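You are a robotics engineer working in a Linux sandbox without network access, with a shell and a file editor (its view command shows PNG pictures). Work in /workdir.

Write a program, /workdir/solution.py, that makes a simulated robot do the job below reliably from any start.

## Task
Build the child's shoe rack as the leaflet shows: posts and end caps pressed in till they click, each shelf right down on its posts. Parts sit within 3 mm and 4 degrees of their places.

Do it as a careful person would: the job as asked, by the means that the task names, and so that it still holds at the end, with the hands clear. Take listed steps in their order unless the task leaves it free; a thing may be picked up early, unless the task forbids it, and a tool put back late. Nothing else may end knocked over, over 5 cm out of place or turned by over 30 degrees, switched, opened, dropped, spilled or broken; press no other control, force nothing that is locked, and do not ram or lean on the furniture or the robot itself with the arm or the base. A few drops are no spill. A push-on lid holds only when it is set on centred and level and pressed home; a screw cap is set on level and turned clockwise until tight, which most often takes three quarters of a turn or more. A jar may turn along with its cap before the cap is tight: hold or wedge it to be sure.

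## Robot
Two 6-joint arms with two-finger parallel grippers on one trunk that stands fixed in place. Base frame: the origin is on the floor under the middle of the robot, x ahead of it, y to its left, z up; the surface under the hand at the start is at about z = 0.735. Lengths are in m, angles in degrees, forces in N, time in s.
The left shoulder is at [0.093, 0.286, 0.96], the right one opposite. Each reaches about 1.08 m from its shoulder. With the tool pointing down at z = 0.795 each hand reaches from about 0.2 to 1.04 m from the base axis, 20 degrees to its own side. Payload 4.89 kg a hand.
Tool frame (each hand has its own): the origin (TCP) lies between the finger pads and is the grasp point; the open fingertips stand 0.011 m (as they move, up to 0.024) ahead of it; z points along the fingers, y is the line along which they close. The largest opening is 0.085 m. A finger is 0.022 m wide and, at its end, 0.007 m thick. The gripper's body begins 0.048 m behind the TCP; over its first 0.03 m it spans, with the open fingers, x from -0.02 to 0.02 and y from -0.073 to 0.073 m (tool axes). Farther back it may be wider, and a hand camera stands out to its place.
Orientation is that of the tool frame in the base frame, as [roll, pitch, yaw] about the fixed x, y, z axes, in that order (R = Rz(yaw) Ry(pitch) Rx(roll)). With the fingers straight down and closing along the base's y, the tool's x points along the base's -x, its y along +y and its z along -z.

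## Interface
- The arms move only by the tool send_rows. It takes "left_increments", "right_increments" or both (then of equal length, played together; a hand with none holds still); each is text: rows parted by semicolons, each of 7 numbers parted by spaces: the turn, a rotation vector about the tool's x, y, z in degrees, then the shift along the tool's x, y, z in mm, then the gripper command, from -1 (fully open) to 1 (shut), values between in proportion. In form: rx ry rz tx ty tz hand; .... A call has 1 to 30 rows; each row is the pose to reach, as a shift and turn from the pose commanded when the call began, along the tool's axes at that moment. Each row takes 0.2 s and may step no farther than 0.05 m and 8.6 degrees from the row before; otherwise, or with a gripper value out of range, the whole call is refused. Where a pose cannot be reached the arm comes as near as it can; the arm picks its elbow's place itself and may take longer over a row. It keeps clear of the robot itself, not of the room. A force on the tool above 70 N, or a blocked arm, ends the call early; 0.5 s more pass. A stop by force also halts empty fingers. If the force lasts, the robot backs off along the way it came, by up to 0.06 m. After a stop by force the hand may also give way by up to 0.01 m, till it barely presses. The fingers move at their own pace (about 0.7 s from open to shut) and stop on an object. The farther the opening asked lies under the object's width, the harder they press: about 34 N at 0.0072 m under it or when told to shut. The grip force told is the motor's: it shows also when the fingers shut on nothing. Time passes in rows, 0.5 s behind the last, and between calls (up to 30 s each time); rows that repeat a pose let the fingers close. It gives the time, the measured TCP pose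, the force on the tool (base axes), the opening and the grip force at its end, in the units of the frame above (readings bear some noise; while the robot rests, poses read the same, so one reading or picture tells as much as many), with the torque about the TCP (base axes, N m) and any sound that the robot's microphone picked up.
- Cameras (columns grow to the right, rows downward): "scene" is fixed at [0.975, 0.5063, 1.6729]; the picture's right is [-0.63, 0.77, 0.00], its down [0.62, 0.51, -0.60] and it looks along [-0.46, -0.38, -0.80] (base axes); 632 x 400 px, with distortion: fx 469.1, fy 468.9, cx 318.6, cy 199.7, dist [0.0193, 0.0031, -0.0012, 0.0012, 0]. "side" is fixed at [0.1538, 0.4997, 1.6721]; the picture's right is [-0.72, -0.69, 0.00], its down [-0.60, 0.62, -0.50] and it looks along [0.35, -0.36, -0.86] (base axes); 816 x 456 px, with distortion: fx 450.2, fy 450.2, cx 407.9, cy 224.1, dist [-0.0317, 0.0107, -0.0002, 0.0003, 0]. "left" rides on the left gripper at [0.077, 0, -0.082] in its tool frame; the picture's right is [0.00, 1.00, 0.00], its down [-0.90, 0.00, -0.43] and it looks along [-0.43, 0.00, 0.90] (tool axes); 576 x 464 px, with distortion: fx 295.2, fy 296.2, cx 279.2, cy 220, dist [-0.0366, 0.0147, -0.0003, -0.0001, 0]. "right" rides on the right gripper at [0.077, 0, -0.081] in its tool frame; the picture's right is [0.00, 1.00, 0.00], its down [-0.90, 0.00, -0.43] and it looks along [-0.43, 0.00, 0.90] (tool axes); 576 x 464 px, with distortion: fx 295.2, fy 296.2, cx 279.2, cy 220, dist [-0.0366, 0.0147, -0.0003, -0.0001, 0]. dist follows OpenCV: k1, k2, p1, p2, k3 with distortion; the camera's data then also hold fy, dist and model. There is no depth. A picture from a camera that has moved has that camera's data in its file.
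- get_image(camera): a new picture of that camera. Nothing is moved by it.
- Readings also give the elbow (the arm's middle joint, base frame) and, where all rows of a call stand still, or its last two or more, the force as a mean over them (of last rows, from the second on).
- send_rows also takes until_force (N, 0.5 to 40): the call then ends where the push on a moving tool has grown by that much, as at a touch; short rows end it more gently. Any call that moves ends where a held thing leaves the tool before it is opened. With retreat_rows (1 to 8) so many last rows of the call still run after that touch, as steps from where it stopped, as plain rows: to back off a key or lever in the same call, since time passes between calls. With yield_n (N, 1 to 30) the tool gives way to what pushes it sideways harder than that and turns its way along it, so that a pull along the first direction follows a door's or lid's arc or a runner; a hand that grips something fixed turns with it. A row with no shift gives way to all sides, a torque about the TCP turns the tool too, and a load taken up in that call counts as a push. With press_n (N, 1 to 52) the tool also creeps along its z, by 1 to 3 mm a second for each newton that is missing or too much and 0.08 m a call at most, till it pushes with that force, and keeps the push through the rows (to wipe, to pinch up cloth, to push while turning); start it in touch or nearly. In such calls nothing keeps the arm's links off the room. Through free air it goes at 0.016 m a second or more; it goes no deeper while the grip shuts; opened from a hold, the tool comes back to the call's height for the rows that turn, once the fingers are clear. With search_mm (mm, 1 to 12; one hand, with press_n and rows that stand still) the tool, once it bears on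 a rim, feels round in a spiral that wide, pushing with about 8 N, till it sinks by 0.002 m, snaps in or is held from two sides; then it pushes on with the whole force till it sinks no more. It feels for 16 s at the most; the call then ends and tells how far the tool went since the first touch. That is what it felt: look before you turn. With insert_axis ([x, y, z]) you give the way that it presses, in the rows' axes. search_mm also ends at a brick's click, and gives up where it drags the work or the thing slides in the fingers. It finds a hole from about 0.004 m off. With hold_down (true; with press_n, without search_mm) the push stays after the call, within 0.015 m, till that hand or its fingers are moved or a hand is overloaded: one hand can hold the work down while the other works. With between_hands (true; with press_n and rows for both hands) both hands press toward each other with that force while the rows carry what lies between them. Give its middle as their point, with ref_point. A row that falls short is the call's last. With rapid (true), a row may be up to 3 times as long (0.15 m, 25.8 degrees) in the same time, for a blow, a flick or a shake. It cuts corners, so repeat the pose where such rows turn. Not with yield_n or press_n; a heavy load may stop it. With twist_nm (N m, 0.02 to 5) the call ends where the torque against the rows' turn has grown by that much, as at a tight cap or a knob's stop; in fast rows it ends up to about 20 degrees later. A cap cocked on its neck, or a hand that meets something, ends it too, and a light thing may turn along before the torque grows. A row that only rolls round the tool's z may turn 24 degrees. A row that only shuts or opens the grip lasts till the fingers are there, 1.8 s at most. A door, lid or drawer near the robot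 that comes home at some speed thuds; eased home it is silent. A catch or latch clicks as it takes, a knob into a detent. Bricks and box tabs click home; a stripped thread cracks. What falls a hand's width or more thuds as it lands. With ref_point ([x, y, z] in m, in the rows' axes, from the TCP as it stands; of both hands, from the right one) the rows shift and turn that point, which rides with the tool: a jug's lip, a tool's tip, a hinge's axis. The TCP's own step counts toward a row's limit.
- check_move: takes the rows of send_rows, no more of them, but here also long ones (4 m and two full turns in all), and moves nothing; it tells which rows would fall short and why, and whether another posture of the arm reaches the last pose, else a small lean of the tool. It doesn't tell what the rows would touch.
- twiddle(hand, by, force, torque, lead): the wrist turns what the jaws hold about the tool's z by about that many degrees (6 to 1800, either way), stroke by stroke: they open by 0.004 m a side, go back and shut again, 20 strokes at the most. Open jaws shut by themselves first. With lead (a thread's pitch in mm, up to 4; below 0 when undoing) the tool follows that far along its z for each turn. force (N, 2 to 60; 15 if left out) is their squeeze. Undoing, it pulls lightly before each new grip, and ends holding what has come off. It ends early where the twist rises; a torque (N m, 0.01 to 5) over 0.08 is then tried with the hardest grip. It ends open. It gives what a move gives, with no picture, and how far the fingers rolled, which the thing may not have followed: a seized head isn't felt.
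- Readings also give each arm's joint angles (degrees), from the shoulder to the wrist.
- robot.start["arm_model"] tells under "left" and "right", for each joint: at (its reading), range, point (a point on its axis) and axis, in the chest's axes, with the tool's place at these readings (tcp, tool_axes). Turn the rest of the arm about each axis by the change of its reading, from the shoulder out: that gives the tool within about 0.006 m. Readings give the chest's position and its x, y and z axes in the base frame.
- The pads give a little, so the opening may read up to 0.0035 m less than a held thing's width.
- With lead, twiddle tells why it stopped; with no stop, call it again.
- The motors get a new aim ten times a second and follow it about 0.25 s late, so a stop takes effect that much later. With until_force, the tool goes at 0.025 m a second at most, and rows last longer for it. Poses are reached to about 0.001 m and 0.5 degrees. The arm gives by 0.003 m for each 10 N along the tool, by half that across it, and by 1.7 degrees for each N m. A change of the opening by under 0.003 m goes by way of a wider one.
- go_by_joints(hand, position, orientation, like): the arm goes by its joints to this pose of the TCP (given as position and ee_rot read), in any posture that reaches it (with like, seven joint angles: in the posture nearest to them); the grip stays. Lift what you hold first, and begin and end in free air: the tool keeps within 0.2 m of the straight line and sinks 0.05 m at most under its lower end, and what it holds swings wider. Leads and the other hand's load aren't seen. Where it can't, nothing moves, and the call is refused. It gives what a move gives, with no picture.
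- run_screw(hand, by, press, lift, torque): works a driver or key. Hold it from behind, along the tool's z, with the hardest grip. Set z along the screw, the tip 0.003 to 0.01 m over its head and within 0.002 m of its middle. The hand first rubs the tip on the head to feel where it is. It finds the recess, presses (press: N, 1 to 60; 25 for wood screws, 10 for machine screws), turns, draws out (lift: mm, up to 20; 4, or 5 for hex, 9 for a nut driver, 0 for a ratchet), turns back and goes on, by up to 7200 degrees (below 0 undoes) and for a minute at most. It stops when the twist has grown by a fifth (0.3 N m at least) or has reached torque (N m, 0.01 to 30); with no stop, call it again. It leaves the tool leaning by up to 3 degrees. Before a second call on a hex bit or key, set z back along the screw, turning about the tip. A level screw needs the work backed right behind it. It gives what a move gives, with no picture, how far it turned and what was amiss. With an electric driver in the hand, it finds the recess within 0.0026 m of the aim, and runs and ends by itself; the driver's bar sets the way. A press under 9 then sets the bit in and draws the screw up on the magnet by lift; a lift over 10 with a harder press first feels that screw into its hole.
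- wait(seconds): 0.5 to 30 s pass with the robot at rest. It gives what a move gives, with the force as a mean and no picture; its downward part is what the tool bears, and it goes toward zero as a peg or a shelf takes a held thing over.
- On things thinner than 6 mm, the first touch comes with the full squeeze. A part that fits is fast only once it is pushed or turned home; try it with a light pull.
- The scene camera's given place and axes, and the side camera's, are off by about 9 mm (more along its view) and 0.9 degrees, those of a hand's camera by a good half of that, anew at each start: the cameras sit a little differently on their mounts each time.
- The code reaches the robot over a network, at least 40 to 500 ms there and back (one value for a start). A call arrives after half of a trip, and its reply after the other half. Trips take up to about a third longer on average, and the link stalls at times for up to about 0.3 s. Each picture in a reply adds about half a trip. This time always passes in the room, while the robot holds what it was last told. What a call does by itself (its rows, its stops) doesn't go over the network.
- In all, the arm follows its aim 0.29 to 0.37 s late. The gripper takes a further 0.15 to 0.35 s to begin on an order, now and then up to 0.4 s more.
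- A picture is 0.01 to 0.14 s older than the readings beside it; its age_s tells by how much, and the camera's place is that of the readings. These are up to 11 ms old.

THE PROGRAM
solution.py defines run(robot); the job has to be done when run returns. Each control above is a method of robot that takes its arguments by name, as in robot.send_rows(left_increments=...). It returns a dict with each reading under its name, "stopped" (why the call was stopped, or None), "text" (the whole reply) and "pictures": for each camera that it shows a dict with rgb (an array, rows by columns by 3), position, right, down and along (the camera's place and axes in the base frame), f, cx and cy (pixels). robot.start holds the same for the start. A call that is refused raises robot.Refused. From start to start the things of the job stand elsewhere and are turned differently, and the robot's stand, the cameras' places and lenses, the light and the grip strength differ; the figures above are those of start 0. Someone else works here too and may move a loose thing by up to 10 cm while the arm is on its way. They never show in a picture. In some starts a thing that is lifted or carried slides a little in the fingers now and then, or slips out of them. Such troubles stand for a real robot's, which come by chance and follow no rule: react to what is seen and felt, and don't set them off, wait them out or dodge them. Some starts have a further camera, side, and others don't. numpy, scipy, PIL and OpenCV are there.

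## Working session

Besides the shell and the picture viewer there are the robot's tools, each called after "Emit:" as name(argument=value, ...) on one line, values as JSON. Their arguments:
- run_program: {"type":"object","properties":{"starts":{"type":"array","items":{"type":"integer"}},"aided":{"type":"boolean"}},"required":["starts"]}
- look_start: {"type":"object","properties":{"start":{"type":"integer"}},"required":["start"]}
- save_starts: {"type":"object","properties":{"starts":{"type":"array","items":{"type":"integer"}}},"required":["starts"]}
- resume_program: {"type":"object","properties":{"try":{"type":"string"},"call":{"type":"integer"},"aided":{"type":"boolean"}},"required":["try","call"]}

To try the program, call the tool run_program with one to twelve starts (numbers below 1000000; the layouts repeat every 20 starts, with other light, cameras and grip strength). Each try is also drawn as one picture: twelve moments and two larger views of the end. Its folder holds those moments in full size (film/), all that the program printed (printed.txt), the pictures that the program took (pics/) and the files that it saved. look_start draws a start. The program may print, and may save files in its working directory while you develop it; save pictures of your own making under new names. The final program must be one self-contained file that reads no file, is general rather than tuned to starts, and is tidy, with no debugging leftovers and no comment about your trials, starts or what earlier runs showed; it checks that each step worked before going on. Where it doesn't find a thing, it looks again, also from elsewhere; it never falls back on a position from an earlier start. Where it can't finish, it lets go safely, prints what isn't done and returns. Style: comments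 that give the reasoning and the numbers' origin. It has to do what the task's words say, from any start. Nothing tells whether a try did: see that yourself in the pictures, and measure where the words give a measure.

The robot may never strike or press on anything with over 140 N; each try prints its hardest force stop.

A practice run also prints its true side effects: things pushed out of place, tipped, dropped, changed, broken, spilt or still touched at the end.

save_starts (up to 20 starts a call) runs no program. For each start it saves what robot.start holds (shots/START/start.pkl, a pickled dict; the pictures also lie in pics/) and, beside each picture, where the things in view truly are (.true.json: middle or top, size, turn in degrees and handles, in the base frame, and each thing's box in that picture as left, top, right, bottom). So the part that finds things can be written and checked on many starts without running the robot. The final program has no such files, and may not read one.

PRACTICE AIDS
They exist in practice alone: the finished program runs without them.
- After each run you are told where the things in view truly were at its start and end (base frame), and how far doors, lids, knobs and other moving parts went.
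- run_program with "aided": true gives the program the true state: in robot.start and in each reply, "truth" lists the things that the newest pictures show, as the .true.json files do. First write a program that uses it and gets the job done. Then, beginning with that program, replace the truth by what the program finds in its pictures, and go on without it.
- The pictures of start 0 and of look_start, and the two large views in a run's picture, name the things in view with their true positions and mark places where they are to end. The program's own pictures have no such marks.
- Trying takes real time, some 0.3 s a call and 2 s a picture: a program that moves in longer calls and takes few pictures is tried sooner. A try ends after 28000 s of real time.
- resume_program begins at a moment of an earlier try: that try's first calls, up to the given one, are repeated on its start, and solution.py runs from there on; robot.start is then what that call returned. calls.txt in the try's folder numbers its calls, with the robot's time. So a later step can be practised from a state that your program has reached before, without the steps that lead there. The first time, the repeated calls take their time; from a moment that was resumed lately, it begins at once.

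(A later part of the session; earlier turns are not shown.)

View /workdir/tmp/a.png

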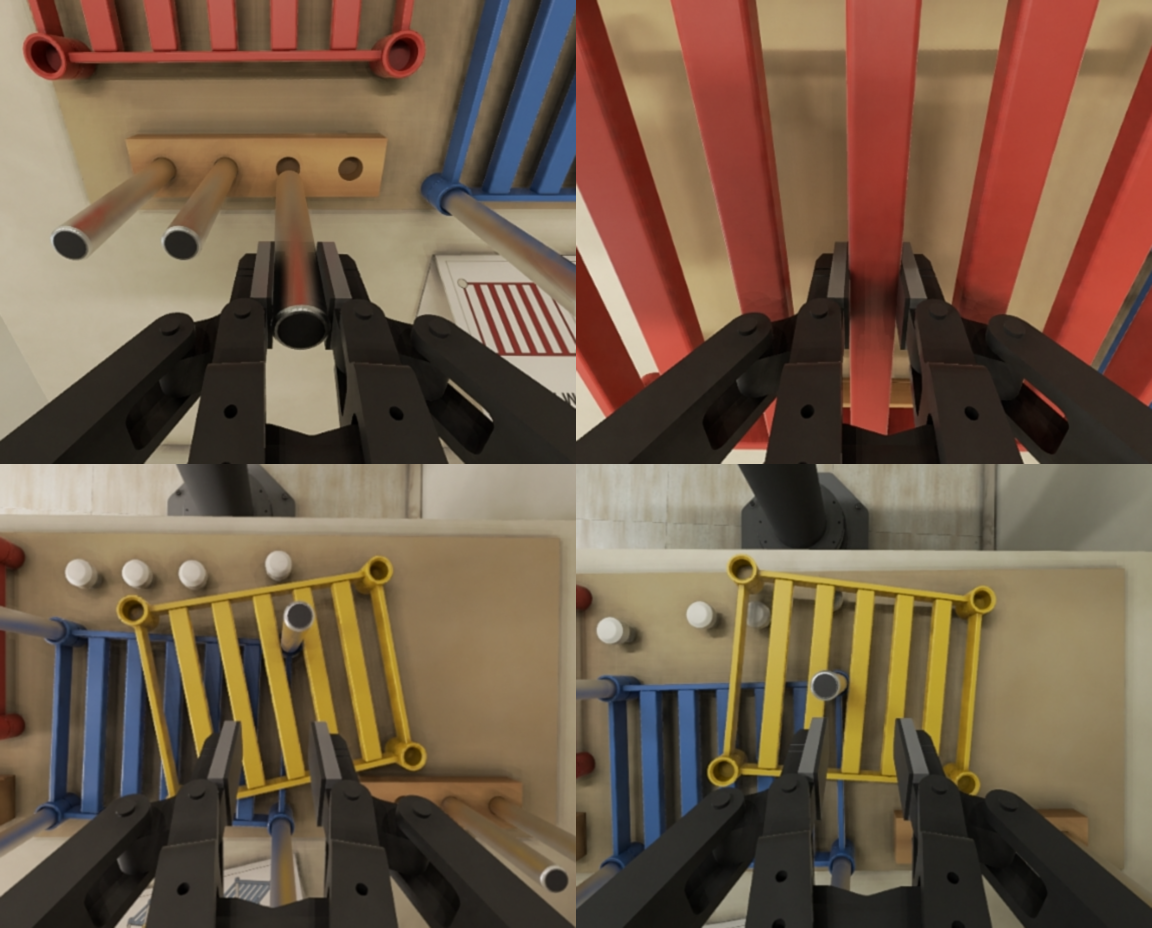

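```bash
cd /workdir && cat build.py && wc -l src/*.py && cat src/a_parts.py
```

```text
import sys,glob
parts=sorted(glob.glob('/workdir/src/[a-y]_*.py'))
core=''.join(open(f).read() for f in parts)
open('/workdir/core.py','w').write(core)
if len(sys.argv)>1:
    extra=''.join('\n\n'+open('/workdir/src/'+f+'.py').read() for f in sys.argv[1:] if f!='final')
    open('/workdir/solution.py','w').write(core+extra)
  198 src/a_parts.py
  404 src/b_vision.py
  183 src/c_motion.py
   83 src/d_grasps.py
  658 src/e_task.py
   81 src/z_dev.py
   24 src/z_drop.py
   27 src/z_slip.py
 1658 total
"""Build the child's shoe rack: blue shelf, four posts, yellow shelf, four posts,
red shelf, four end caps, in the order that the leaflet shows.

Everything is measured with the hand cameras, by laying the outlines of the parts'
models on the edges in the pictures. Each part is looked at before it is grasped,
again in the fingers, and again over its place; a click, the depth reached and a
last look tell whether it is home. A part that has fallen is searched for, set
upright and fitted like any other.

Lengths are in m, angles in degrees, forces in N. A pose is a 4 x 4 matrix.
"""
import itertools

import cv2
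import numpy as np
from numpy.linalg import inv, norm
from scipy.ndimage import map_coordinates
from scipy.spatial import ConvexHull, cKDTree
from scipy.spatial.distance import cdist
from scipy.spatial.transform import Rotation

# ------------------------------------------------------------------ poses

UP = np.array([0.0, 0.0, 1.0])


def frame(place=(0, 0, 0), axes=np.eye(3)):
    pose = np.eye(4)
    pose[:3, :3], pose[:3, 3] = axes, place
    return pose


def apply(pose, points):
    return np.asarray(points, float) @ pose[:3, :3].T + pose[:3, 3]


def shifted(pose, by):
    return frame(by) @ pose


def twist(six):
    """The pose for a shift and a rotation vector (in radians)."""
    return frame(six[:3], cv2.Rodrigues(np.array(six[3:6], float))[0])


def turn(order, angles):
    return Rotation.from_euler(order, angles, degrees=True).as_matrix()


def rotvec(axes):
    return Rotation.from_matrix(axes).as_rotvec()


def down(yaw=0.0, pitch=0.0, roll=0.0):
    """Tool axes, fingers down, camera on the robot's side; pitch < 0 leans the wrist that way."""
    return turn('xyz', [roll, pitch, yaw]) @ np.diag([-1.0, 1.0, -1.0])


def swing(start, end):
    """The shortest rotation that takes one unit vector to another."""
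    axis = np.cross(start, end)
    angle = np.arctan2(norm(axis), np.dot(start, end))
    return Rotation.from_rotvec(axis / max(norm(axis), 1e-12) * angle).as_matrix()


def tilt(pose):
    return np.degrees(np.arccos(np.clip(pose[2, 2], -1, 1)))


def heading(pose):
    return np.degrees(np.arctan2(pose[1, 0], pose[0, 0]))


def between(start, end, stride, angle=7.5):
    """Poses after start, up to end, at most stride and angle apart (a row may turn 8.6)."""
    shift, spin = end[:3, 3] - start[:3, 3], rotvec(start[:3, :3].T @ end[:3, :3])
    count = int(max(norm(shift) / stride, np.degrees(norm(spin)) / angle)) + 1
    return [shifted(start @ twist([0, 0, 0, *spin * k / count]), shift * k / count)
            for k in range(1, count + 1)]


# ------------------------------------------------------------------ the parts
# Sizes are those of the kit, measured from calibrated pictures. A shelf's origin is
# its middle, with x along the slats; that of a peg (post or cap) is the middle of
# its foot, with z along it.

TABLE = 0.735                 # given as approximate; the true height is measured
BOARD = 0.008                 # thickness of the work board that the kit lies on
SHELVES = ('blue', 'yellow', 'red')   # bottom to top, as on the leaflet
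CORNERS = [np.array([x, y, 0.0]) for x in (0.096, -0.096) for y in (-0.121, 0.121)]
RIM = 0.018                   # a socket's mouth above and below the shelf's middle
DEPTH = 0.016                 # how far a peg goes into a socket
SLAT_TOP = 0.0113
SLAT_PITCH = 0.041
COUNT = {'post': 8, 'cap': 4}
LENGTH = {'post': 0.14, 'cap': 0.0295}
WIDTH = {'post': 0.019, 'cap': 0.028, 'shelf': 0.018}   # where the fingers take hold
STOREY = LENGTH['post'] + 2 * (RIM - DEPTH)
BLOCK_FLOOR = 0.004           # a post in its wooden block stands this far above the board


def lathe(profile, at=(0, 0, 0)):
    """Corners of a body of revolution with a profile of (radius, height) pairs."""
    angle = np.linspace(0, 2 * np.pi, 32, endpoint=False)
    return np.vstack([np.c_[r * np.cos(angle), r * np.sin(angle), np.full(32, z)]
                      for r, z in profile]) + at


def bar(middle, half, bevel=0.001):
    """Corners of a box with bevelled edges."""
    signs = np.array(list(itertools.product((-1, 1), repeat=3)))
    return np.vstack([middle + signs * (half - bevel * (1 - axis)) for axis in np.eye(3)])


# Each solid is a list of convex pieces.
SOLID = {
    'shelf': [bar((0, SLAT_PITCH * k, 0.0062), (0.096, 0.0089, 0.0051)) for k in range(-2, 3)]
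    + [bar((0.096 * s, 0, 0.0032), (0.0029, 0.110, 0.0096)) for s in (-1, 1)]
    + [bar((0, 0.121 * s, 0.0032), (0.085, 0.0029, 0.0096)) for s in (-1, 1)]
    + [lathe([(0.0128, -RIM), (0.0138, -0.017), (0.0138, 0.017), (0.0128, RIM)], corner)
       for corner in CORNERS],
    'post': [lathe([(0.008, 0), (0.0095, 0.0015), (0.0095, 0.1385), (0.008, 0.14)])],
    'cap': [lathe([(0.0085, 0), (0.0095, 0.001), (0.0095, 0.0155)]),
            lathe([(0.014, 0.0155), (0.014, 0.0256), (0.010, 0.0295)])],
    'block': [bar((0, 0, 0.011), (0.025, 0.105, 0.011))],
}
BORES = [lathe([(0.0098, 0.0155)], corner) for corner in CORNERS]   # below the chamfer
POST_TOP = [lathe([(0.0078, 0.14)])]                                # the tube's dark inside


def filled(pieces, spacing=0.004):
    """Points that fill a solid, for the checks of clearance."""
    points = []
    for piece in pieces:
        grid = np.array(list(itertools.product(*[
            np.linspace(low, high, int((high - low) / spacing) + 2)
            for low, high in zip(piece.min(0), piece.max(0))])))
        faces = ConvexHull(piece).equations
        points.append(grid[(grid @ faces[:, :3].T + faces[:, 3]).max(1) < 0.001])
    return np.vstack(points)


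CLOUD = {kind: filled(pieces) for kind, pieces in SOLID.items()}


class Part:
    """A post, cap, shelf (named by its colour) or block, and where it is believed to be."""

    def __init__(self, name, pose):
        self.name, self.pose = name, pose
        self.kind = 'shelf' if name in SHELVES else name

    @property
    def middle(self):
        return apply(self.pose, UP * LENGTH.get(self.kind, 0) / 2)

    @property
    def fallen(self):
        return tilt(self.pose) > (2 if self.kind == 'shelf' else 12)


def peg_pose(kind, middle, axis):
    """A peg is round, so its y may be taken level. Nearly on end, it stands on that end."""
    lean, bearing = np.degrees([np.arccos(np.clip(axis[2], -1, 1)), np.arctan2(axis[1], axis[0])])
    axes = turn('yz', [lean, bearing] if 12 < lean < 168 else [180 * (lean > 90), 0])
    return frame(middle - axes[:, 2] * LENGTH[kind] / 2, axes)


def finger_balls(opening):
    """Balls (x, y, z, radius) in the tool frame that cover the fingers and their links.

    A fingertip rides on a link 0.05715 long, so it moves ahead as the grip closes:
    from 0.011 to 0.024 before the TCP, as the robot's description says.
    """
    y = max(opening, 0) / 2
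    z = np.sqrt(0.05715 ** 2 - (y - 0.0048) ** 2) - 0.0766
    swung = np.arcsin(0.0376 / 0.05715) - np.arcsin((y - 0.0048) / 0.05715) - 0.12
    knee = (0.0306 + 0.0317 * np.cos(swung), 0.0317 * np.sin(swung) - 0.083)
    links = [  # the two ends (y, z), half the thickness, half the width along x
        ((y + 0.0035, z + 0.041), (y + 0.0035, z + 0.008), 0.0035, 0.011),
        ((y + 0.008, z + 0.024), (y + 0.011, z + 0.002), 0.005, 0.008),
        ((y + 0.010, z), (y + 0.026, z - 0.0065), 0.007, 0.0135),
        ((y + 0.026, z - 0.0065), knee, 0.007, 0.0135),
        ((y + 0.008, z), (0.0127, -0.0766), 0.007, 0.0195),
        (knee, (0.0306, -0.083), 0.007, 0.0135),
        ((0.005, -0.059), (0.02, -0.059), 0.011, 0.022)]
    return np.array([
        (x, side * u, v, radius)
        for start, end, radius, half in links
        for u, v in np.linspace(start, end, int(norm(np.subtract(start, end)) / radius / 1.2) + 2)
        for x in np.linspace(radius - half, half - radius, int(1.5 * (half / radius - 1)) + 2)
        for side in (-1, 1)])


# The rest of the hand, with about 0.005 to spare: its body up to the flange, the
# camera on its stalk, and the box opposite the camera.
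HAND_BALLS = np.array([(0, 0, z, 0.046) for z in (-0.1, -0.13, -0.16, -0.19)] + [
    (0.08, 0, -0.095, 0.03), (0.05, 0, -0.11, 0.025), (-0.045, 0, -0.095, 0.03)])
```

```bash
cd /workdir && cat src/b_vision.py
```

```text
# ------------------------------------------------------------------ seeing

# Colours are told by ratios of the channels, which hardly change with the light.
# Each shelf has weights for log R, G, B and a bound between it and the wood.
HUE = {'blue': ((-1, 0, 1), 0.25), 'red': ((1, -1, 0), 0.52), 'yellow': ((-1, 2, -1), 0.42)}
CELL = 0.002                  # a pixel of the plan views that are searched


def cue_of(colours, cue):
    """How much colours look like a shelf's plastic, a white cap or a dark hole."""
    logs = np.log(colours + 8)
    if cue in HUE:
        return logs @ np.float32(HUE[cue][0])
    if cue == 'white':
        return 1.2 * logs.min(-1) - logs.max(-1)
    return -logs.max(-1)


def sample(image, pixels, order=1):
    return map_coordinates(image, [pixels[..., 1], pixels[..., 0]], order=order, mode='nearest')


def camera_pose(picture):
    axes = np.array([picture['right'], picture['down'], picture['along']]).T
    return frame(picture['position'], Rotation.from_matrix(axes).as_matrix())


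class View:
    """A hand camera's picture, undistorted, with its pose and what the fingers hide."""

    def __init__(self, picture, mount, error, opening):
        self.lens = np.array([[picture['f'], 0, picture['cx']],
                              [0, picture['fy'], picture['cy']], [0, 0, 1]])
        size = picture['rgb'].shape[1::-1]
        maps = cv2.initUndistortRectifyMap(self.lens, np.array(picture['dist'], float), None,
                                           self.lens, size, cv2.CV_32FC1)
        rgb = cv2.remap(picture['rgb'], *maps, cv2.INTER_CUBIC, borderMode=cv2.BORDER_REPLICATE)
        self.rgb = cv2.GaussianBlur(rgb.astype(np.float32), (0, 0), 0.6)
        self.told = camera_pose(picture)
        self.tool = self.told @ inv(mount)
        self.correct(error)
        self.hidden = np.ones(size[::-1], np.uint8)
        self.hidden[3:-3, 3:-3] = 0
        balls = finger_balls(opening)
        spots = apply(self.eye @ self.tool, balls[:, :3])
        for depth, (u, v), radius in zip(spots[:, 2], self.pixels(spots), balls[:, 3]):
            if depth > 0.015:
                cv2.circle(self.hidden, (int(u), int(v)), int(picture['f'] * radius / depth + 3), 1, -1)

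    def correct(self, error):
        """Allow for how the camera sits on its mount; eye takes the base frame to its own."""
        self.eye = inv(self.told @ twist(error))
        self.place = inv(self.eye)[:3, 3]

    def pixels(self, points):
        return (points @ self.lens.T)[..., :2] / np.maximum(points[..., 2:], 1e-3)

    def hull(self, points):
        """Pixels of a convex piece's corners, and the indices of those on its outline."""
        pixels = self.pixels(points)
        return pixels, cv2.convexHull(pixels.astype(np.float32), returnPoints=False)[:, 0]

    def cover(self, mask, pieces, seen_as):
        """Paint into mask what these pieces, at that pose before the camera, cover."""
        for piece in pieces:
            points = apply(seen_as, piece)
            if points[:, 2].min() > 0.01:
                pixels, rim = self.hull(points)
                cv2.fillConvexPoly(mask, np.int32(pixels[rim] * 16), 1, shift=4)
        return mask

    def plan(self, image, corner, size):
        """An image of this view as a map of the level plane through corner; NaN if unseen."""
        cells = frame(corner) @ np.array([[0, CELL, 0], [CELL, 0, 0], [0, 0, 0], [0, 0, 1]])
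        image = np.where(self.hidden, np.nan, image).astype(np.float32)
        return cv2.warpPerspective(image, self.lens @ (self.eye @ cells)[:3], size[::-1],
                                   flags=cv2.INTER_LINEAR | cv2.WARP_INVERSE_MAP, borderValue=np.nan)


def outline(view, pieces, seen_as, spacing=4):
    """Model points, about spacing pixels apart, on the visible outline, and its normals."""
    points, normals = [np.zeros((0, 3))], [np.zeros((0, 2))]
    for piece in pieces:
        seen = apply(seen_as, piece)
        if seen[:, 2].min() < 0.01:
            continue
        pixels, a = view.hull(seen)
        b = np.roll(a, -1)
        side = pixels[b] - pixels[a]
        length = norm(side, axis=1) + 1e-9
        ends = np.cumsum(length)
        way = np.linspace(0, ends[-1], int(np.clip(ends[-1] / spacing, 16, 400)), endpoint=False)
        k = np.searchsorted(ends, way, 'right')
        share = 1 - (ends[k] - way) / length[k]
        share *= seen[a[k], 2] / (share * seen[a[k], 2] + (1 - share) * seen[b[k], 2])  # perspective
        points.append(piece[a[k]] + (piece[b[k]] - piece[a[k]]) * share[:, None])
        normals.append(side[k, ::-1] * (1, -1) / length[k, None])
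    points, normals = np.vstack(points), np.vstack(normals)
    pixels = view.pixels(apply(seen_as, points))
    covered = view.cover(view.hidden.copy(), pieces, seen_as)
    lost = (sample(view.hidden, pixels, 0) | sample(covered, pixels + 2.5 * normals, 0)
            | sample(covered, pixels + 4 * normals, 0))
    return points[lost == 0], normals[lost == 0]


def edges(view, pixels, normals, cue, reach):
    """For each pixel the offset along its normal of the best edge within reach, and its strength.

    The cue chooses the edge (with 'any', every change of colour counts). Its exact place
    comes from the plain colours, since a logarithm would draw it to the darker side.
    """
    offsets = np.arange(-reach - 1.5, reach + 1.6, 0.5)
    line = pixels[:, None] + normals[:, None] * offsets[:, None]
    colours = np.stack([sample(view.rgb[..., c], line) for c in range(3)], -1)
    if cue == 'any':
        slope = norm(np.gradient(np.log(colours + 8), 0.5, axis=1), axis=2) / np.sqrt(3)
    else:
        slope = -np.gradient(cue_of(colours, cue), 0.5, axis=1)
    best = 3 + (slope * np.exp(-0.2 * (offsets / reach) ** 2))[:, 3:-3].argmax(1)
    row, near = np.arange(len(pixels)), best[:, None] + np.arange(-3, 4)
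    strength = slope[row, best] * (slope[row, best] > 0.97 * slope[row[:, None], near].max(1))
    weight = np.einsum('ijc,ic->ij', np.gradient(colours, axis=1)[row[:, None], near],
                       colours[row, best + 3] - colours[row, best - 3])
    weight = np.maximum(weight - 0.4 * weight.max(1, keepdims=True), 0) + 1e-9
    return (weight * offsets[near]).sum(1) / weight.sum(1), strength


FAINT = 0.02   # the least change of a cue per pixel that is an edge and not grain


def match(view, pieces, cue, seen_as, reach):
    """Outline points with their normals, and the pixels and strengths of the edges found."""
    points, normals = outline(view, pieces, seen_as, 4 if cue in HUE else 2)
    seen = apply(seen_as, points)
    if cue == 'bore':   # beyond some 42 degrees the near rim hides the chamfer's edge
        open_to_view = -seen @ seen_as[:3, 2] > 0.74 * norm(seen, axis=1)
        points, normals, seen = points[open_to_view], normals[open_to_view], seen[open_to_view]
    pixels = view.pixels(seen)
    offset, strength = edges(view, pixels, normals, cue, reach)
    return points, normals, pixels + normals * offset[:, None], strength


def track(sights, spread, reaches):
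    """Find the numbers x that lay the outlines on the pictures' edges (robust Gauss-Newton).

    A sight is (view, pieces, cue, pose before the camera as a function of x). x is expected
    within spread of zero; the search reaches fewer pixels each round. Also gives, for each
    sight, how many outline points lie within a pixel of an edge and how many are visible.
    """
    x, prior = np.zeros(len(spread)), np.array(spread, float) ** -2

    def misses(x):
        return [np.sum((view.pixels(apply(seen_as(x), points)) - goal) * normals, 1)[strength > FAINT]
                for (view, _, _, seen_as), (points, normals, goal, strength) in zip(sights, found)]

    for reach in reaches:
        found = [match(view, pieces, cue, seen_as(x), reach) for view, pieces, cue, seen_as in sights]
        for _ in range(3):
            miss = np.concatenate(misses(x))
            slopes = np.stack([(np.concatenate(misses(x + nudge * 1e-5)) - miss) / 1e-5
                               for nudge in np.eye(len(x))], 1)
            weighted = slopes.T / (1 + (4 * miss / reach) ** 2)
            x = x - np.linalg.solve(weighted @ slopes + np.diag(prior), weighted @ miss + prior * x)
    return x, np.array([(np.sum(abs(miss) < 1), len(f[0])) for miss, f in zip(misses(x), found)])


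def marks(part, free=range(4)):
    """What is looked for of a part: (pieces, cue) pairs. free names a shelf's empty sockets."""
    if part.kind == 'shelf':
        return [(SOLID['shelf'], part.name), ([BORES[k] for k in free], 'bore')]
    if part.kind == 'cap':
        return [(SOLID['cap'], 'white')]
    return [(POST_TOP, 'dark'), (SOLID['post'], 'any')]


def fit(views, looks, pose, spread, pivot=None, reaches=(7, 4, 2)):
    """Refine a pose; gives it and the share of the first mark's outline that the pictures bear out.

    spread says how far it may shift (m) along and turn (degrees) about the axes of pivot.
    """
    pivot = frame(pose[:3, 3]) if pivot is None else pivot
    rest = inv(pivot) @ pose
    sights = [(view, pieces, cue, lambda x, start=view.eye @ pivot: start @ twist(x) @ rest)
              for pieces, cue in looks for view in views]
    x, tally = track(sights, np.r_[spread[:3], np.radians(spread[3:])], reaches)
    hits, visible = tally[:len(views)].sum(0)
    return pivot @ twist(x) @ rest, hits / max(visible, 16)


def outline_score(views, looks, pose, reach=1.5):
    """How clear the edges are within reach of the outline."""
    strengths = [match(view, pieces, cue, view.eye @ pose, reach)[3] for pieces, cue in looks for view in views]
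    return np.mean([np.sqrt(np.maximum(s, 0)).sum() / (len(s) + 10) for s in strengths])


def likeliest(views, looks, poses, reach=1.5):
    return max(poses, key=lambda pose: outline_score(views, looks, pose, reach))


def window(middle, half):
    """Corner and size in cells of a plan view that reaches half (x, y) round middle."""
    return np.array(middle) - (*half, 0), tuple(int(2 * h / CELL) for h in half)


def search_shelf(view, colour, middle, half=(0.45, 0.7)):
    """The level pose, at the height of middle, at which a shelf best explains its colour."""
    corner, size = window(middle + UP * SLAT_TOP / 2, half)
    plan = np.nan_to_num(view.plan(np.sign(cue_of(view.rgb, colour) - HUE[colour][1]), corner, size))
    plan = cv2.resize(plan, None, fx=0.5, fy=0.5, interpolation=cv2.INTER_AREA)
    best = (-np.inf, None)
    for yaw in range(-90, 90, 3):
        # +1 on the plastic, a little below 0 in the gaps and round the shelf.
        pattern = np.zeros((101, 101), np.float32)
        for pieces, value in (([bar((0, 0, 0), (0.125, 0.15, 0.01))], -0.7), (SOLID['shelf'], 1)):
            for piece in pieces:
                cells = (piece @ turn('z', yaw).T)[:, 1::-1] / (2 * CELL) + 50
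                cv2.fillConvexPoly(pattern, cv2.convexHull(np.int32(cells * 16)), value, shift=4)
        score = cv2.filter2D(plan, -1, pattern, borderType=cv2.BORDER_CONSTANT)
        cell = np.array(np.unravel_index(score.argmax(), score.shape))
        if score.max() > best[0]:
            place = [*(corner[:2] + (2 * cell + 0.5) * CELL), middle[2]]
            best = (score.max(), frame(place, turn('z', yaw)))
    return best[1]


def peaks(score, corner, least, apart):
    """(score, place) of the summits of a plan of scores, best first."""
    score = np.nan_to_num(score, nan=-9).astype(np.float32)
    cells = np.argwhere((score > least) & (score == cv2.dilate(score, np.ones((int(apart / CELL) | 1,) * 2))))
    return sorted(((score[i, j], corner + (i * CELL, j * CELL, 0)) for i, j in cells), key=lambda p: -p[0])


def raised(plan, view, corner, rise):
    """A view's plan as it would be for things that lie higher than corner by rise."""
    scale, nadir = 1 - rise / (view.place[2] - corner[2]), (view.place - corner)[1::-1] / CELL
    return cv2.warpAffine(plan, np.c_[np.eye(2) * scale, nadir * (1 - scale)], plan.shape[::-1])


def agreed(scores):
    """The mean of the best few views' scores: in the others something may be in the way."""
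    return np.sort(np.nan_to_num(scores), 0)[-max(2, min(4, len(scores) // 2)):].mean(0)


def spot_scores(view, kind, corner, size):
    """How much each cell stands out from all round it as a post's dark top or a white cap."""
    logs = np.log(view.rgb + 8)
    light = logs.max(-1) - np.median(logs.max(-1)[view.hidden == 0])
    colour = np.ptp(logs, axis=-1)   # below 0.3 for grey under any colour cast; wood has 0.35 and more
    if kind == 'post':
        image, wrong, radii = -light - colour / 2, (light > -0.4) | (colour > 0.4), (0.004, 0.011)
    else:
        image, wrong, radii = cue_of(view.rgb, 'white'), (light < 0) | (colour > 0.35), (0.006, 0.024)
    plan, compass = view.plan(image, corner, size), np.arange(8) * np.pi / 4
    inside, outside = [
        np.sort([np.roll(plan, cells, (0, 1)) for cells in
                 np.rint(np.c_[np.cos(compass), np.sin(compass)] * radius / CELL).astype(int)], 0)
        for radius in radii]
    return (inside[1] - outside[-3]) * (1 - view.plan(wrong, corner, size))


def find_spots(views, kind, middle, span):
    """(score, place) of spots, from the height of middle up by span, that several views agree on."""
    corner, size = window(middle, (0.45, 0.64))
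    plans = [np.nan_to_num(spot_scores(view, kind, corner, size)).clip(0, 0.6) for view in views]
    return [spot for rise in np.arange(0, span, 0.004) for spot in peaks(
        agreed([raised(plan, view, corner, rise) for plan, view in zip(plans, views)]), corner + UP * rise, 0.17, 0.02)]


def clearest(views, looks, pose, count=4):
    """The views that bear out the most of an outline."""
    return sorted(views, key=lambda view: -outline_score([view], looks, pose, 2))[:count]


# A cap rests on its foot, on its crown, on the side of its head, or on the rims of head and foot.
CAP_RESTS = [np.eye(3), turn('y', 180)] + [turn('yz', [lean, yaw]) for lean in (74, 90) for yaw in range(0, 360, 30)]


def fit_cap(views, middle, gap):
    """The pose of a cap that lies anyhow about this place, and the share of its outline that is seen.

    From above, one on its head looks like an upright one that lies lower. gap tells how far points
    are from all else: the cap has to rest on something.
    """
    looks, fits = [(SOLID['cap'], 'white')], []
    for rests in (CAP_RESTS[:1], CAP_RESTS[1:2], CAP_RESTS[2:]):
        pose = likeliest(views, looks, [frame(middle - axes[:, 2] * 0.018 + UP * rise, axes)
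                                        for axes in rests for rise in (-0.006, 0)], 3)
        pose, share = fit(views, looks, pose, (0.003, 0.003, 0.003, 4, 4, 15), frame(middle), (4, 3, 2))
        afloat = max(abs(gap(apply(pose, CLOUD['cap']))) - 0.003, 0)
        fits.append((outline_score(views, looks, pose, 1) + share / 2 - 20 * afloat, pose, share))
    return max(fits, key=lambda found: found[0])[1:]


class Rods:
    """Finds posts that lie or lean anyhow, as two straight edges with grey steel between.

    A rod is a row of six numbers: its middle and its direction.
    """

    def __init__(self, views, floor):
        self.views, self.floor, self.maps = views, floor, []
        for view in views:
            logs = np.log(view.rgb + 8)
            down_, right = np.gradient(logs, axis=(0, 1))
            light = logs.sum(-1)
            logs -= np.median(logs[light > np.percentile(light, 80)], 0)   # the table, under this light
            grey = np.clip(3 - np.ptp(logs, axis=-1) / 0.12, 0, 1) * np.clip(logs.mean(-1) / 0.3 + 2.5, 0, 1)
            tensor = [(a * b).mean(-1) for a, b in ((right, right), (right, down_), (down_, down_))]
            self.maps.append(np.dstack([*tensor, grey]) * (1 - view.hidden[..., None]))

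    def score_in(self, k, rods):
        """From 0 to 1: both sides are edges all along, and neither goes on beyond the ends."""
        view = self.views[k]
        stations = np.r_[np.linspace(-0.065, 0.065, 14), -0.09, -0.078, 0.078, 0.09][:, None]
        way = rods[:, None, 3:] @ view.eye[:3, :3].T
        axis = apply(view.eye, rods[:, None, :3]) + stations * way
        across = np.cross(way, axis)
        across *= WIDTH['post'] / 2 / norm(across, axis=-1, keepdims=True)
        pixels = np.float32(view.pixels(axis + across * np.array([-1, 1, 0])[:, None, None, None]))
        run = pixels[2, :, 13] - pixels[2, :, 0]
        c, s = (run / (norm(run, axis=1, keepdims=True) + 1e-6)).T[..., None]
        xx, xy, yy, grey = np.moveaxis([cv2.remap(self.maps[k], p, None, cv2.INTER_LINEAR) for p in pixels], -1, 0)
        along = np.maximum(c * c * xx + 2 * c * s * xy + s * s * yy, 0)
        edge = np.maximum(np.sqrt(np.maximum(xx + yy - along, 0)) - 2 * np.sqrt(along), 0)[:2]
        edge /= edge + 0.03
        sides = np.sqrt(edge[..., :14].mean(-1).prod(0)) * grey[2, :, :14].mean(-1)
        beyond = (edge[..., 14:].min(0) * grey[2, :, 14:]).reshape(-1, 2, 2).mean(-1).max(-1)
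        return sides - 0.5 * beyond

    def score(self, rods):
        lowest = rods[:, 2] - abs(rods[:, 5]) * LENGTH['post'] / 2
        return agreed([self.score_in(k, rods) for k in range(len(self.views))]) - 30 * np.maximum(self.floor + 0.007 - lowest, 0)

    def seeds(self, k, height):
        """Level rods at that height through the grey pixels at which edges run one way, best first."""
        view = self.views[k]
        xx, xy, yy, _ = np.moveaxis(cv2.GaussianBlur(self.maps[k], (0, 0), 4), -1, 0)
        clear = np.hypot(xx - yy, 2 * xy) > 0.5 * (xx + yy) + 1e-4
        v, u = np.nonzero(clear & (self.maps[k][..., 3] > 0.5))
        v, u = [a[:: len(a) // 20000 + 1] for a in (v, u)]
        angle = np.arctan2(2 * xy, xx - yy)[v, u] / 2
        rays = np.array([np.c_[u - step * np.sin(angle), v + step * np.cos(angle), np.ones(len(u))] for step in (0, 5)])
        rays = rays @ inv(view.lens).T @ view.eye[:3, :3]
        here, ahead = view.place + rays * (height - view.place[2]) / rays[..., 2:]
        rods = np.c_[here, (ahead - here) / norm(ahead - here, axis=1, keepdims=True)]
        score = self.score_in(k, rods)
        return rods[np.argsort(-score)[:np.sum(score > 0.2)]]

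    def refine(self, rod, eye):
        """Climb to the best rod near by. Seen from eye it hardly changes: mostly its depth and slope do."""
        chance = np.random.default_rng(0)
        for size in (1, 1, 0.6, 0.4, 0.3, 0.2, 0.1):
            sight = (rod[:3] - eye) / norm(rod[:3] - eye)
            side = np.cross(sight, rod[3:])
            steps = np.array([np.r_[0.02 * sight, 0, 0, 0], np.r_[0.012 * rod[3:], 0, 0, 0], np.r_[0.001 * side, 0, 0, 0],
                              np.r_[0, 0, 0, 0.3 * sight], np.r_[0, 0, 0, 0.02 * side]])
            rods = np.vstack([rod, rod + chance.normal(0, size, (300, 5)) @ steps])
            rods[:, 3:] /= norm(rods[:, 3:], axis=1, keepdims=True)
            rod = rods[self.score(rods).argmax()]
        return rod

    def find(self, height, possible):
        """The best few rods of each view; possible tells for places whether a post may lie there."""
        found = []
        for k, view in enumerate(self.views):
            rods = self.seeds(k, height)
            rods = rods[possible(rods[:, :3])]
            for _ in range(4):
                if len(rods):
                    found.append(self.refine(rods[0], view.place))
                    rods = rods[norm(rods[:, :3] - rods[0, :3], axis=1) > 0.04]
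        return found


def search_fallen_shelf(views, colour, near):
    """The pose, level or not, at which a shelf best explains its colour in several views.

    Many poses are tried at random, and the better ones varied less and less, on ever sharper masks.
    """
    grid = np.array(list(itertools.product(np.arange(-0.126, 0.13, 0.015), np.arange(-15, 16) * 0.01025, [0.006])))
    plastic = cKDTree(CLOUD['shelf']).query(grid)[0] < 0.003
    weights = np.where(plastic, 1 / plastic.sum(), -1 / (~plastic).sum())
    masks = [np.float32(cue_of(view.rgb, colour) > HUE[colour][1]) * (1 - view.hidden) for view in views]
    chance, found = np.random.default_rng(0), []
    for yaw in range(0, 180, 30):
        poses = np.array([frame(near, turn('z', yaw))] * 12)
        for size in np.geomspace(1, 0.015, 16):
            changes = chance.normal(0, size, (40 * len(poses), 6)) * (0.08, 0.08, 0.08, 0.4, 0.4, 0.2)
            poses = np.repeat(poses, 40, 0)
            changes[::40] = 0
            poses[:, :3, :3] = Rotation.from_rotvec(changes[:, 3:]).as_matrix() @ poses[:, :3, :3]
            poses[:, :3, 3] += changes[:, :3]
            score = 0
            for view, mask in zip(views, masks):
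                seen = view.eye @ poses
                pixels = view.pixels(grid @ seen[:, :3, :3].transpose(0, 2, 1) + seen[:, None, :3, 3])
                blurred = cv2.GaussianBlur(mask, (0, 0), 1 + 14 * size)
                score = score + cv2.remap(blurred, np.float32(pixels), None, cv2.INTER_LINEAR) @ weights
            poses = poses[np.argsort(-score)[:12]]
        found.append((score.max(), poses[0]))
    best = max(found, key=lambda one: one[0])[1]
    return best if best[2, 2] > 0 else best @ frame((0, 0, 0.012), turn('x', 180))
```

```bash
cd /workdir && cat src/c_motion.py src/d_grasps.py
```

```text
# ------------------------------------------------------------------ moving

OPEN = 0.085
SLOW = 0.003    # m a row (0.015 m/s) where a touch is expected
CARRY = 0.02    # m a row (0.1 m/s) with a part in the fingers
WRIST = 0.242   # from the TCP back to where the last two joints' axes cross


class Trouble(Exception):
    """A step did not work; the text says what was seen or felt."""


class Arm:
    """One arm with its camera, and the part (load) that it holds at the pose grip."""

    def __init__(self, robot, name):
        self.robot, self.name, self.side = robot, name, 1 if name == 'left' else -1
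        self.width, self.load, self.grip, self.sounds = OPEN, None, None, ''
        self.read(robot.start)
        self.model = {key: np.array(value, float) for key, value in robot.start['arm_model'][name].items()}
        self.chest = frame(robot.start['chest position'], np.array(robot.start['chest axes']).T)
        self.tool_at_start = inv(self.chest) @ self.pose
        self.mount = inv(self.pose) @ camera_pose(robot.start['pictures'][name])
        self.camera_error = np.zeros(6)

    def read(self, reply):
        self.pose = frame(reply[self.name + '_position'], turn('xyz', reply[self.name + '_ee_rot']))
        self.joints = np.array(reply[self.name + '_joint angles'], float)
        self.opening = reply[self.name + '_opening']
        self.sounds += str(reply.get('heard') or '')
        if self.load and self.opening < 0.012:   # every part is 0.018 or more across
            name, self.load = self.load.name, None
            raise Trouble(f'the {name} has left the fingers')

    def look(self):
        reply = self.robot.get_image(camera=self.name)
        self.sounds += str(reply.get('heard') or '')
        view = View(reply['pictures'][self.name], self.mount, self.camera_error, self.opening)
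        self.pose = view.tool   # newer and finer than the last reading
        return view

    def rows(self, poses):
        """Rows from the measured pose: the commanded one isn't told, and the two drift apart."""
        steps = [inv(self.pose) @ pose for pose in poses]
        return {self.name + '_increments': '; '.join(
            ' '.join('%.3f' % number for number in
                     (*np.degrees(rotvec(step[:3, :3])), *step[:3, 3] * 1000, 1 - 2 * self.width / OPEN))
            for step in steps)}

    def move(self, *goals, stride=0.04, **guard):
        """Go through the goals in straight lines; False if the robot stopped on the way."""
        poses = [pose for start, end in zip((self.pose, *goals), goals) for pose in between(start, end, stride)]
        for first in range(0, len(poses), 30):
            reply = self.robot.send_rows(**self.rows(poses[first:first + 30]), **guard)
            self.read(reply)
            if reply['stopped']:
                return False
        return True

    def rise(self, by, stride=CARRY):
        self.move(shifted(self.pose, UP * by), stride=stride)

    def set_fingers(self, width):
        self.width = width
        self.move(self.pose)

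    def settle(self, goal, points=((0, 0, 0),), within=0.0006):
        """Bring these points of the tool frame to where goal has them.

        A move ends a millimetre and half a degree off, so what is left is asked for again.
        """
        for attempt in range(6):
            miss = apply(goal, points) - apply(self.pose, points)
            if norm(miss[:, :2], axis=1).max() < within and abs(miss[:, 2].mean()) < 0.0015:
                return
            with_turn = attempt == 0 or (len(points) > 1 and attempt < 3)
            self.move(goal if with_turn else shifted(self.pose, 0.8 * miss.mean(0)), stride=CARRY / 2)

    def links(self, joints):
        """For each joint, the pose that takes the arm's model to where that link now is."""
        poses = [self.chest]
        for angle, axis, point in zip(np.radians(joints - self.model['at']), self.model['axis'], self.model['point']):
            poses.append(poses[-1] @ frame(point) @ twist([0, 0, 0, *axis * angle]) @ frame(-point))
        return np.array(poses[1:])

    def joint_points(self, links):
        return np.einsum('kij,kj->ki', links[:, :3, :3], self.model['point']) + links[:, :3, 3]

    def solve(self, goal, joints):
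        """Joint angles for a pose, in the posture of the given ones; None if out of reach."""
        for _ in range(30):
            links = self.links(joints)
            tool = links[-1] @ self.tool_at_start
            miss = np.r_[goal[:3, 3] - tool[:3, 3], rotvec(goal[:3, :3] @ tool[:3, :3].T)]
            if norm(miss) < 0.002:
                low, high = self.model['range'].T
                spare = 6 * (high > low)   # degrees kept from the ends of each range
                return joints if np.all((joints >= low + spare) & (joints <= high - spare)) else None
            axes = np.einsum('kij,kj->ki', links[:, :3, :3], self.model['axis'])
            slopes = np.c_[np.cross(axes, tool[:3, 3] - self.joint_points(links)), axes]
            change = slopes @ np.linalg.solve(slopes.T @ slopes + 1e-4 * np.eye(6), miss)
            joints = joints + np.degrees(change) * min(1, 0.3 / abs(change).max())
        return None

    def body_balls(self, pose, joints):
        """Balls that cover the forearm, the wrist's housings and the hand without its fingers."""
        elbow, first, second = self.joint_points(self.links(joints))[3:6]
        wrist = apply(pose, (0, 0, -WRIST))
        return np.vstack([np.c_[np.linspace(elbow, first, 6), np.full(6, 0.06)],
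                          np.c_[[second, (first + second) / 2, (second + wrist) / 2, wrist], np.full(4, 0.065)],
                          np.c_[apply(pose, HAND_BALLS[:, :3]), HAND_BALLS[:, 3]]])


# The workplace, in the layout's frame: on the table, under the middle of the bottom
# shelf's place, x away from the robot.
BOARD_AREA = np.array([(-0.23, -0.45), (0.12, 0.45)])
BLOCKS_AHEAD = 0.073
TABLE_EDGE = -0.25
WALL = 0.594                  # on the left


def from_leaflet(points):
    """Distance from a wedge that holds the leaflet's stand, which leans back and may be turned."""
    x, y, z = np.transpose(points)
    return np.max([(0.135 + 0.45 * z - x) / 1.1, abs(y + 0.03) - 0.25, z - 0.275], 0)


def on_board(points):
    return np.all((points[..., :2] > BOARD_AREA[0]) & (points[..., :2] < BOARD_AREA[1]), -1)


class Room:
    """All that an arm must keep clear of: workplace, parts and the other arm."""

    def __init__(self, layout, parts, other_arm=None):
        self.to_layout = inv(layout)
        self.tree = cKDTree(np.vstack([np.zeros((1, 3))] + [apply(part.pose, CLOUD[part.kind]) for part in parts]),
                            balanced_tree=False)
        self.other = other_arm.body_balls(other_arm.pose, other_arm.joints) if other_arm else np.zeros((1, 4))

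    def gap(self, points, radii=0.0):
        """The least room, up to some centimetres, between these balls and anything else."""
        local = apply(self.to_layout, points)
        other = norm(points[:, None] - self.other[:, :3], axis=2) - self.other[:, 3] - 0.03
        return np.min(np.min([local[:, 2] - BOARD * on_board(local), WALL - local[:, 1], from_leaflet(local),
                              self.tree.query(points, distance_upper_bound=np.max(radii) + 0.06)[0],
                              other.min(1)], 0) - radii)

    def allows(self, arm, poses, margin, width, load=None, joints=None):
        """The joint angles at the last pose if all can be reached with margin to spare, else None.

        load: points in the tool frame that are carried along.
        """
        hand, joints = np.vstack([finger_balls(width), HAND_BALLS]), arm.joints if joints is None else joints
        for pose in poses:
            if self.gap(apply(pose, hand[:, :3]), hand[:, 3]) < margin:
                return None
            if load is not None and self.gap(apply(pose, load)) < margin:
                return None
        for pose in poses:
            joints = arm.solve(pose, joints)
            if joints is None:
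                return None
            body = arm.body_balls(pose, joints)
            if self.gap(body[:, :3], body[:, 3]) < margin:
                return None
        return joints

    def route(self, arm, goal, width):
        """Corners of the lowest clear way to goal: up as far as needed, across, and down."""
        load = None
        if arm.load:
            cloud = CLOUD[arm.load.kind]
            load = apply(arm.grip, cloud[::max(1, len(cloud) // 500)])
        lowest = min(arm.pose[2, 3], goal[2, 3])
        for height in np.arange(lowest, max(lowest + 0.01, TABLE + 0.56), 0.02):
            up, over = [shifted(pose, UP * max(0, height - pose[2, 3])) for pose in (arm.pose, goal)]
            joints = self.allows(arm, [up] + between(up, over, 0.025), 0.015, width, load)
            if joints is not None and self.allows(arm, between(over, goal, 0.02), 0.0, width, load, joints) is not None:
                return [corner for corner, end in ((up, arm.pose), (over, goal)) if corner[2, 3] > end[2, 3]] + [goal]
        return None


# ------------------------------------------------------------------ grasps

# The point of each part that the fingers take, and how far before the TCP it then lies.
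# A post is held 0.015 under its top, so that the finger links pass over its neighbours;
# a cap by the very tips, which must not reach below its head; a shelf by its middle slat.
HOLD = {'post': (0.125, 0.0), 'cap': (0.0205, 0.02), 'shelf': (0.0062, 0.006)}
# A fallen peg leaves less room under it, and may be free to grasp only elsewhere along it.
FALLEN_HOLDS = {'post': list(itertools.product((0.12, 0.1, 0.075), (0.008, 0.018, 0.0225))),
                'cap': [(0.0205, 0.016), (0.0205, 0.02)]}
STEM_HOLD = (0.007, 0.021)    # for a cap that stands on its crown
APPROACH_WIDTH = {'post': 0.036, 'cap': 0.04, 'shelf': 0.029}


def grasp_of(height, ahead, axes):
    return frame(UP * height - axes[:, 2] * ahead, axes)


def grasps(part):
    """(pose of the part, pose of the hand in its frame), the handiest first.

    The pads always close square to a peg. The hand's slant to a fallen peg is how far it will
    lean when the peg stands again, so a small slant counts as much as a small lean now.
    """
    def strain(pose, grasp):
        hand = pose @ grasp
        lean, slant = 180 - tilt(hand), 180 - tilt(grasp)
        yaw = abs(np.degrees(np.arctan2(hand[0, 1], hand[1, 1])))
        if lean > 61:
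            return np.inf
        if part.kind == 'shelf' or not part.fallen:
            return 3 * lean + yaw + 30 * max(0, hand[0, 2] * -3)
        return (1.5 * slant + lean + 0.2 * yaw + 200 * abs(hand[2, 1])
                + 1000 * abs(norm(grasp[:3, 3] - UP * HOLD[part.kind][0])))

    poses = [part.pose]
    if part.kind == 'shelf':
        choices = [grasp_of(*HOLD['shelf'], down(yaw, pitch)) for yaw in (0, 180) for pitch in (0, 20, -20)[:1 + 2 * part.fallen]]
    else:
        holds, slants = [HOLD[part.kind]], (0, 15, 25, 35)
        if part.fallen:
            holds, slants = FALLEN_HOLDS[part.kind], (0, 20, 35, 45, 55, 70, 90, 110, 135, 155, 180)
            if part.kind == 'post':   # its two ends are alike
                poses.append(peg_pose('post', part.middle, -part.pose[:3, 2]))
                slants = slants[:7]
            elif tilt(part.pose) > 135:
                holds = [STEM_HOLD]
        choices = [grasp_of(*hold, turn('yz', [-slant, spin]) @ down(flip)) for slant in slants
                   for spin in range(0, 360, 15) for flip in (0, 180)[:1 + (0 < slant < 180)] for hold in holds]
    ranked = sorted(((strain(*pair), pair) for pair in itertools.product(poses, choices)), key=lambda one: one[0])
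    return [pair for cost, pair in ranked if cost < np.inf]


def way_out(part):
    """Straight up; but a shelf that leans on something is also drawn away from it."""
    return (UP + part.pose[:3, 2]) / norm(UP + part.pose[:3, 2]) if part.kind == 'shelf' else UP


def centred(grip, kind):
    """Where the pads put a part as they close: midway between them and parallel to them."""
    point = apply(grip, UP * HOLD[kind][0])
    if kind == 'shelf':
        axes = swing(grip[:3, 1], (0, np.sign(grip[1, 1]), 0)) @ grip[:3, :3]
    else:
        axes = swing(grip[:3, 2], grip[:3, 2] * (1, 0, 1) / norm(grip[::2, 2])) @ grip[:3, :3]
    return frame(point * (1, 0, 1) - axes[:, 2] * HOLD[kind][0], axes)


def carrying_poses(kind, pose, hand, seat):
    """Poses, the least turned first, in which a hand that holds a part at pose would have it at seat."""
    if kind == 'shelf':
        ends = [seat @ frame(axes=turn('z', 180 * (pose[:3, 0] @ seat[:3, 0] < 0)))]
    else:   # a peg may end turned any way about the vertical
        ends = [frame(seat[:3, 3], turn('z', spin) @ swing(pose[:3, 2], seat[:3, 2]) @ pose[:3, :3])
                for spin in sorted(range(-150, 181, 30), key=abs)]
    return [end @ inv(pose) @ hand for end in ends]


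def moved(before, after, kind):
    """How far the part's outermost points lie apart in two poses."""
    points = CORNERS if kind == 'shelf' else [UP * 0, UP * LENGTH[kind]]
    return norm(apply(before, points) - apply(after, points), axis=1).max()
```

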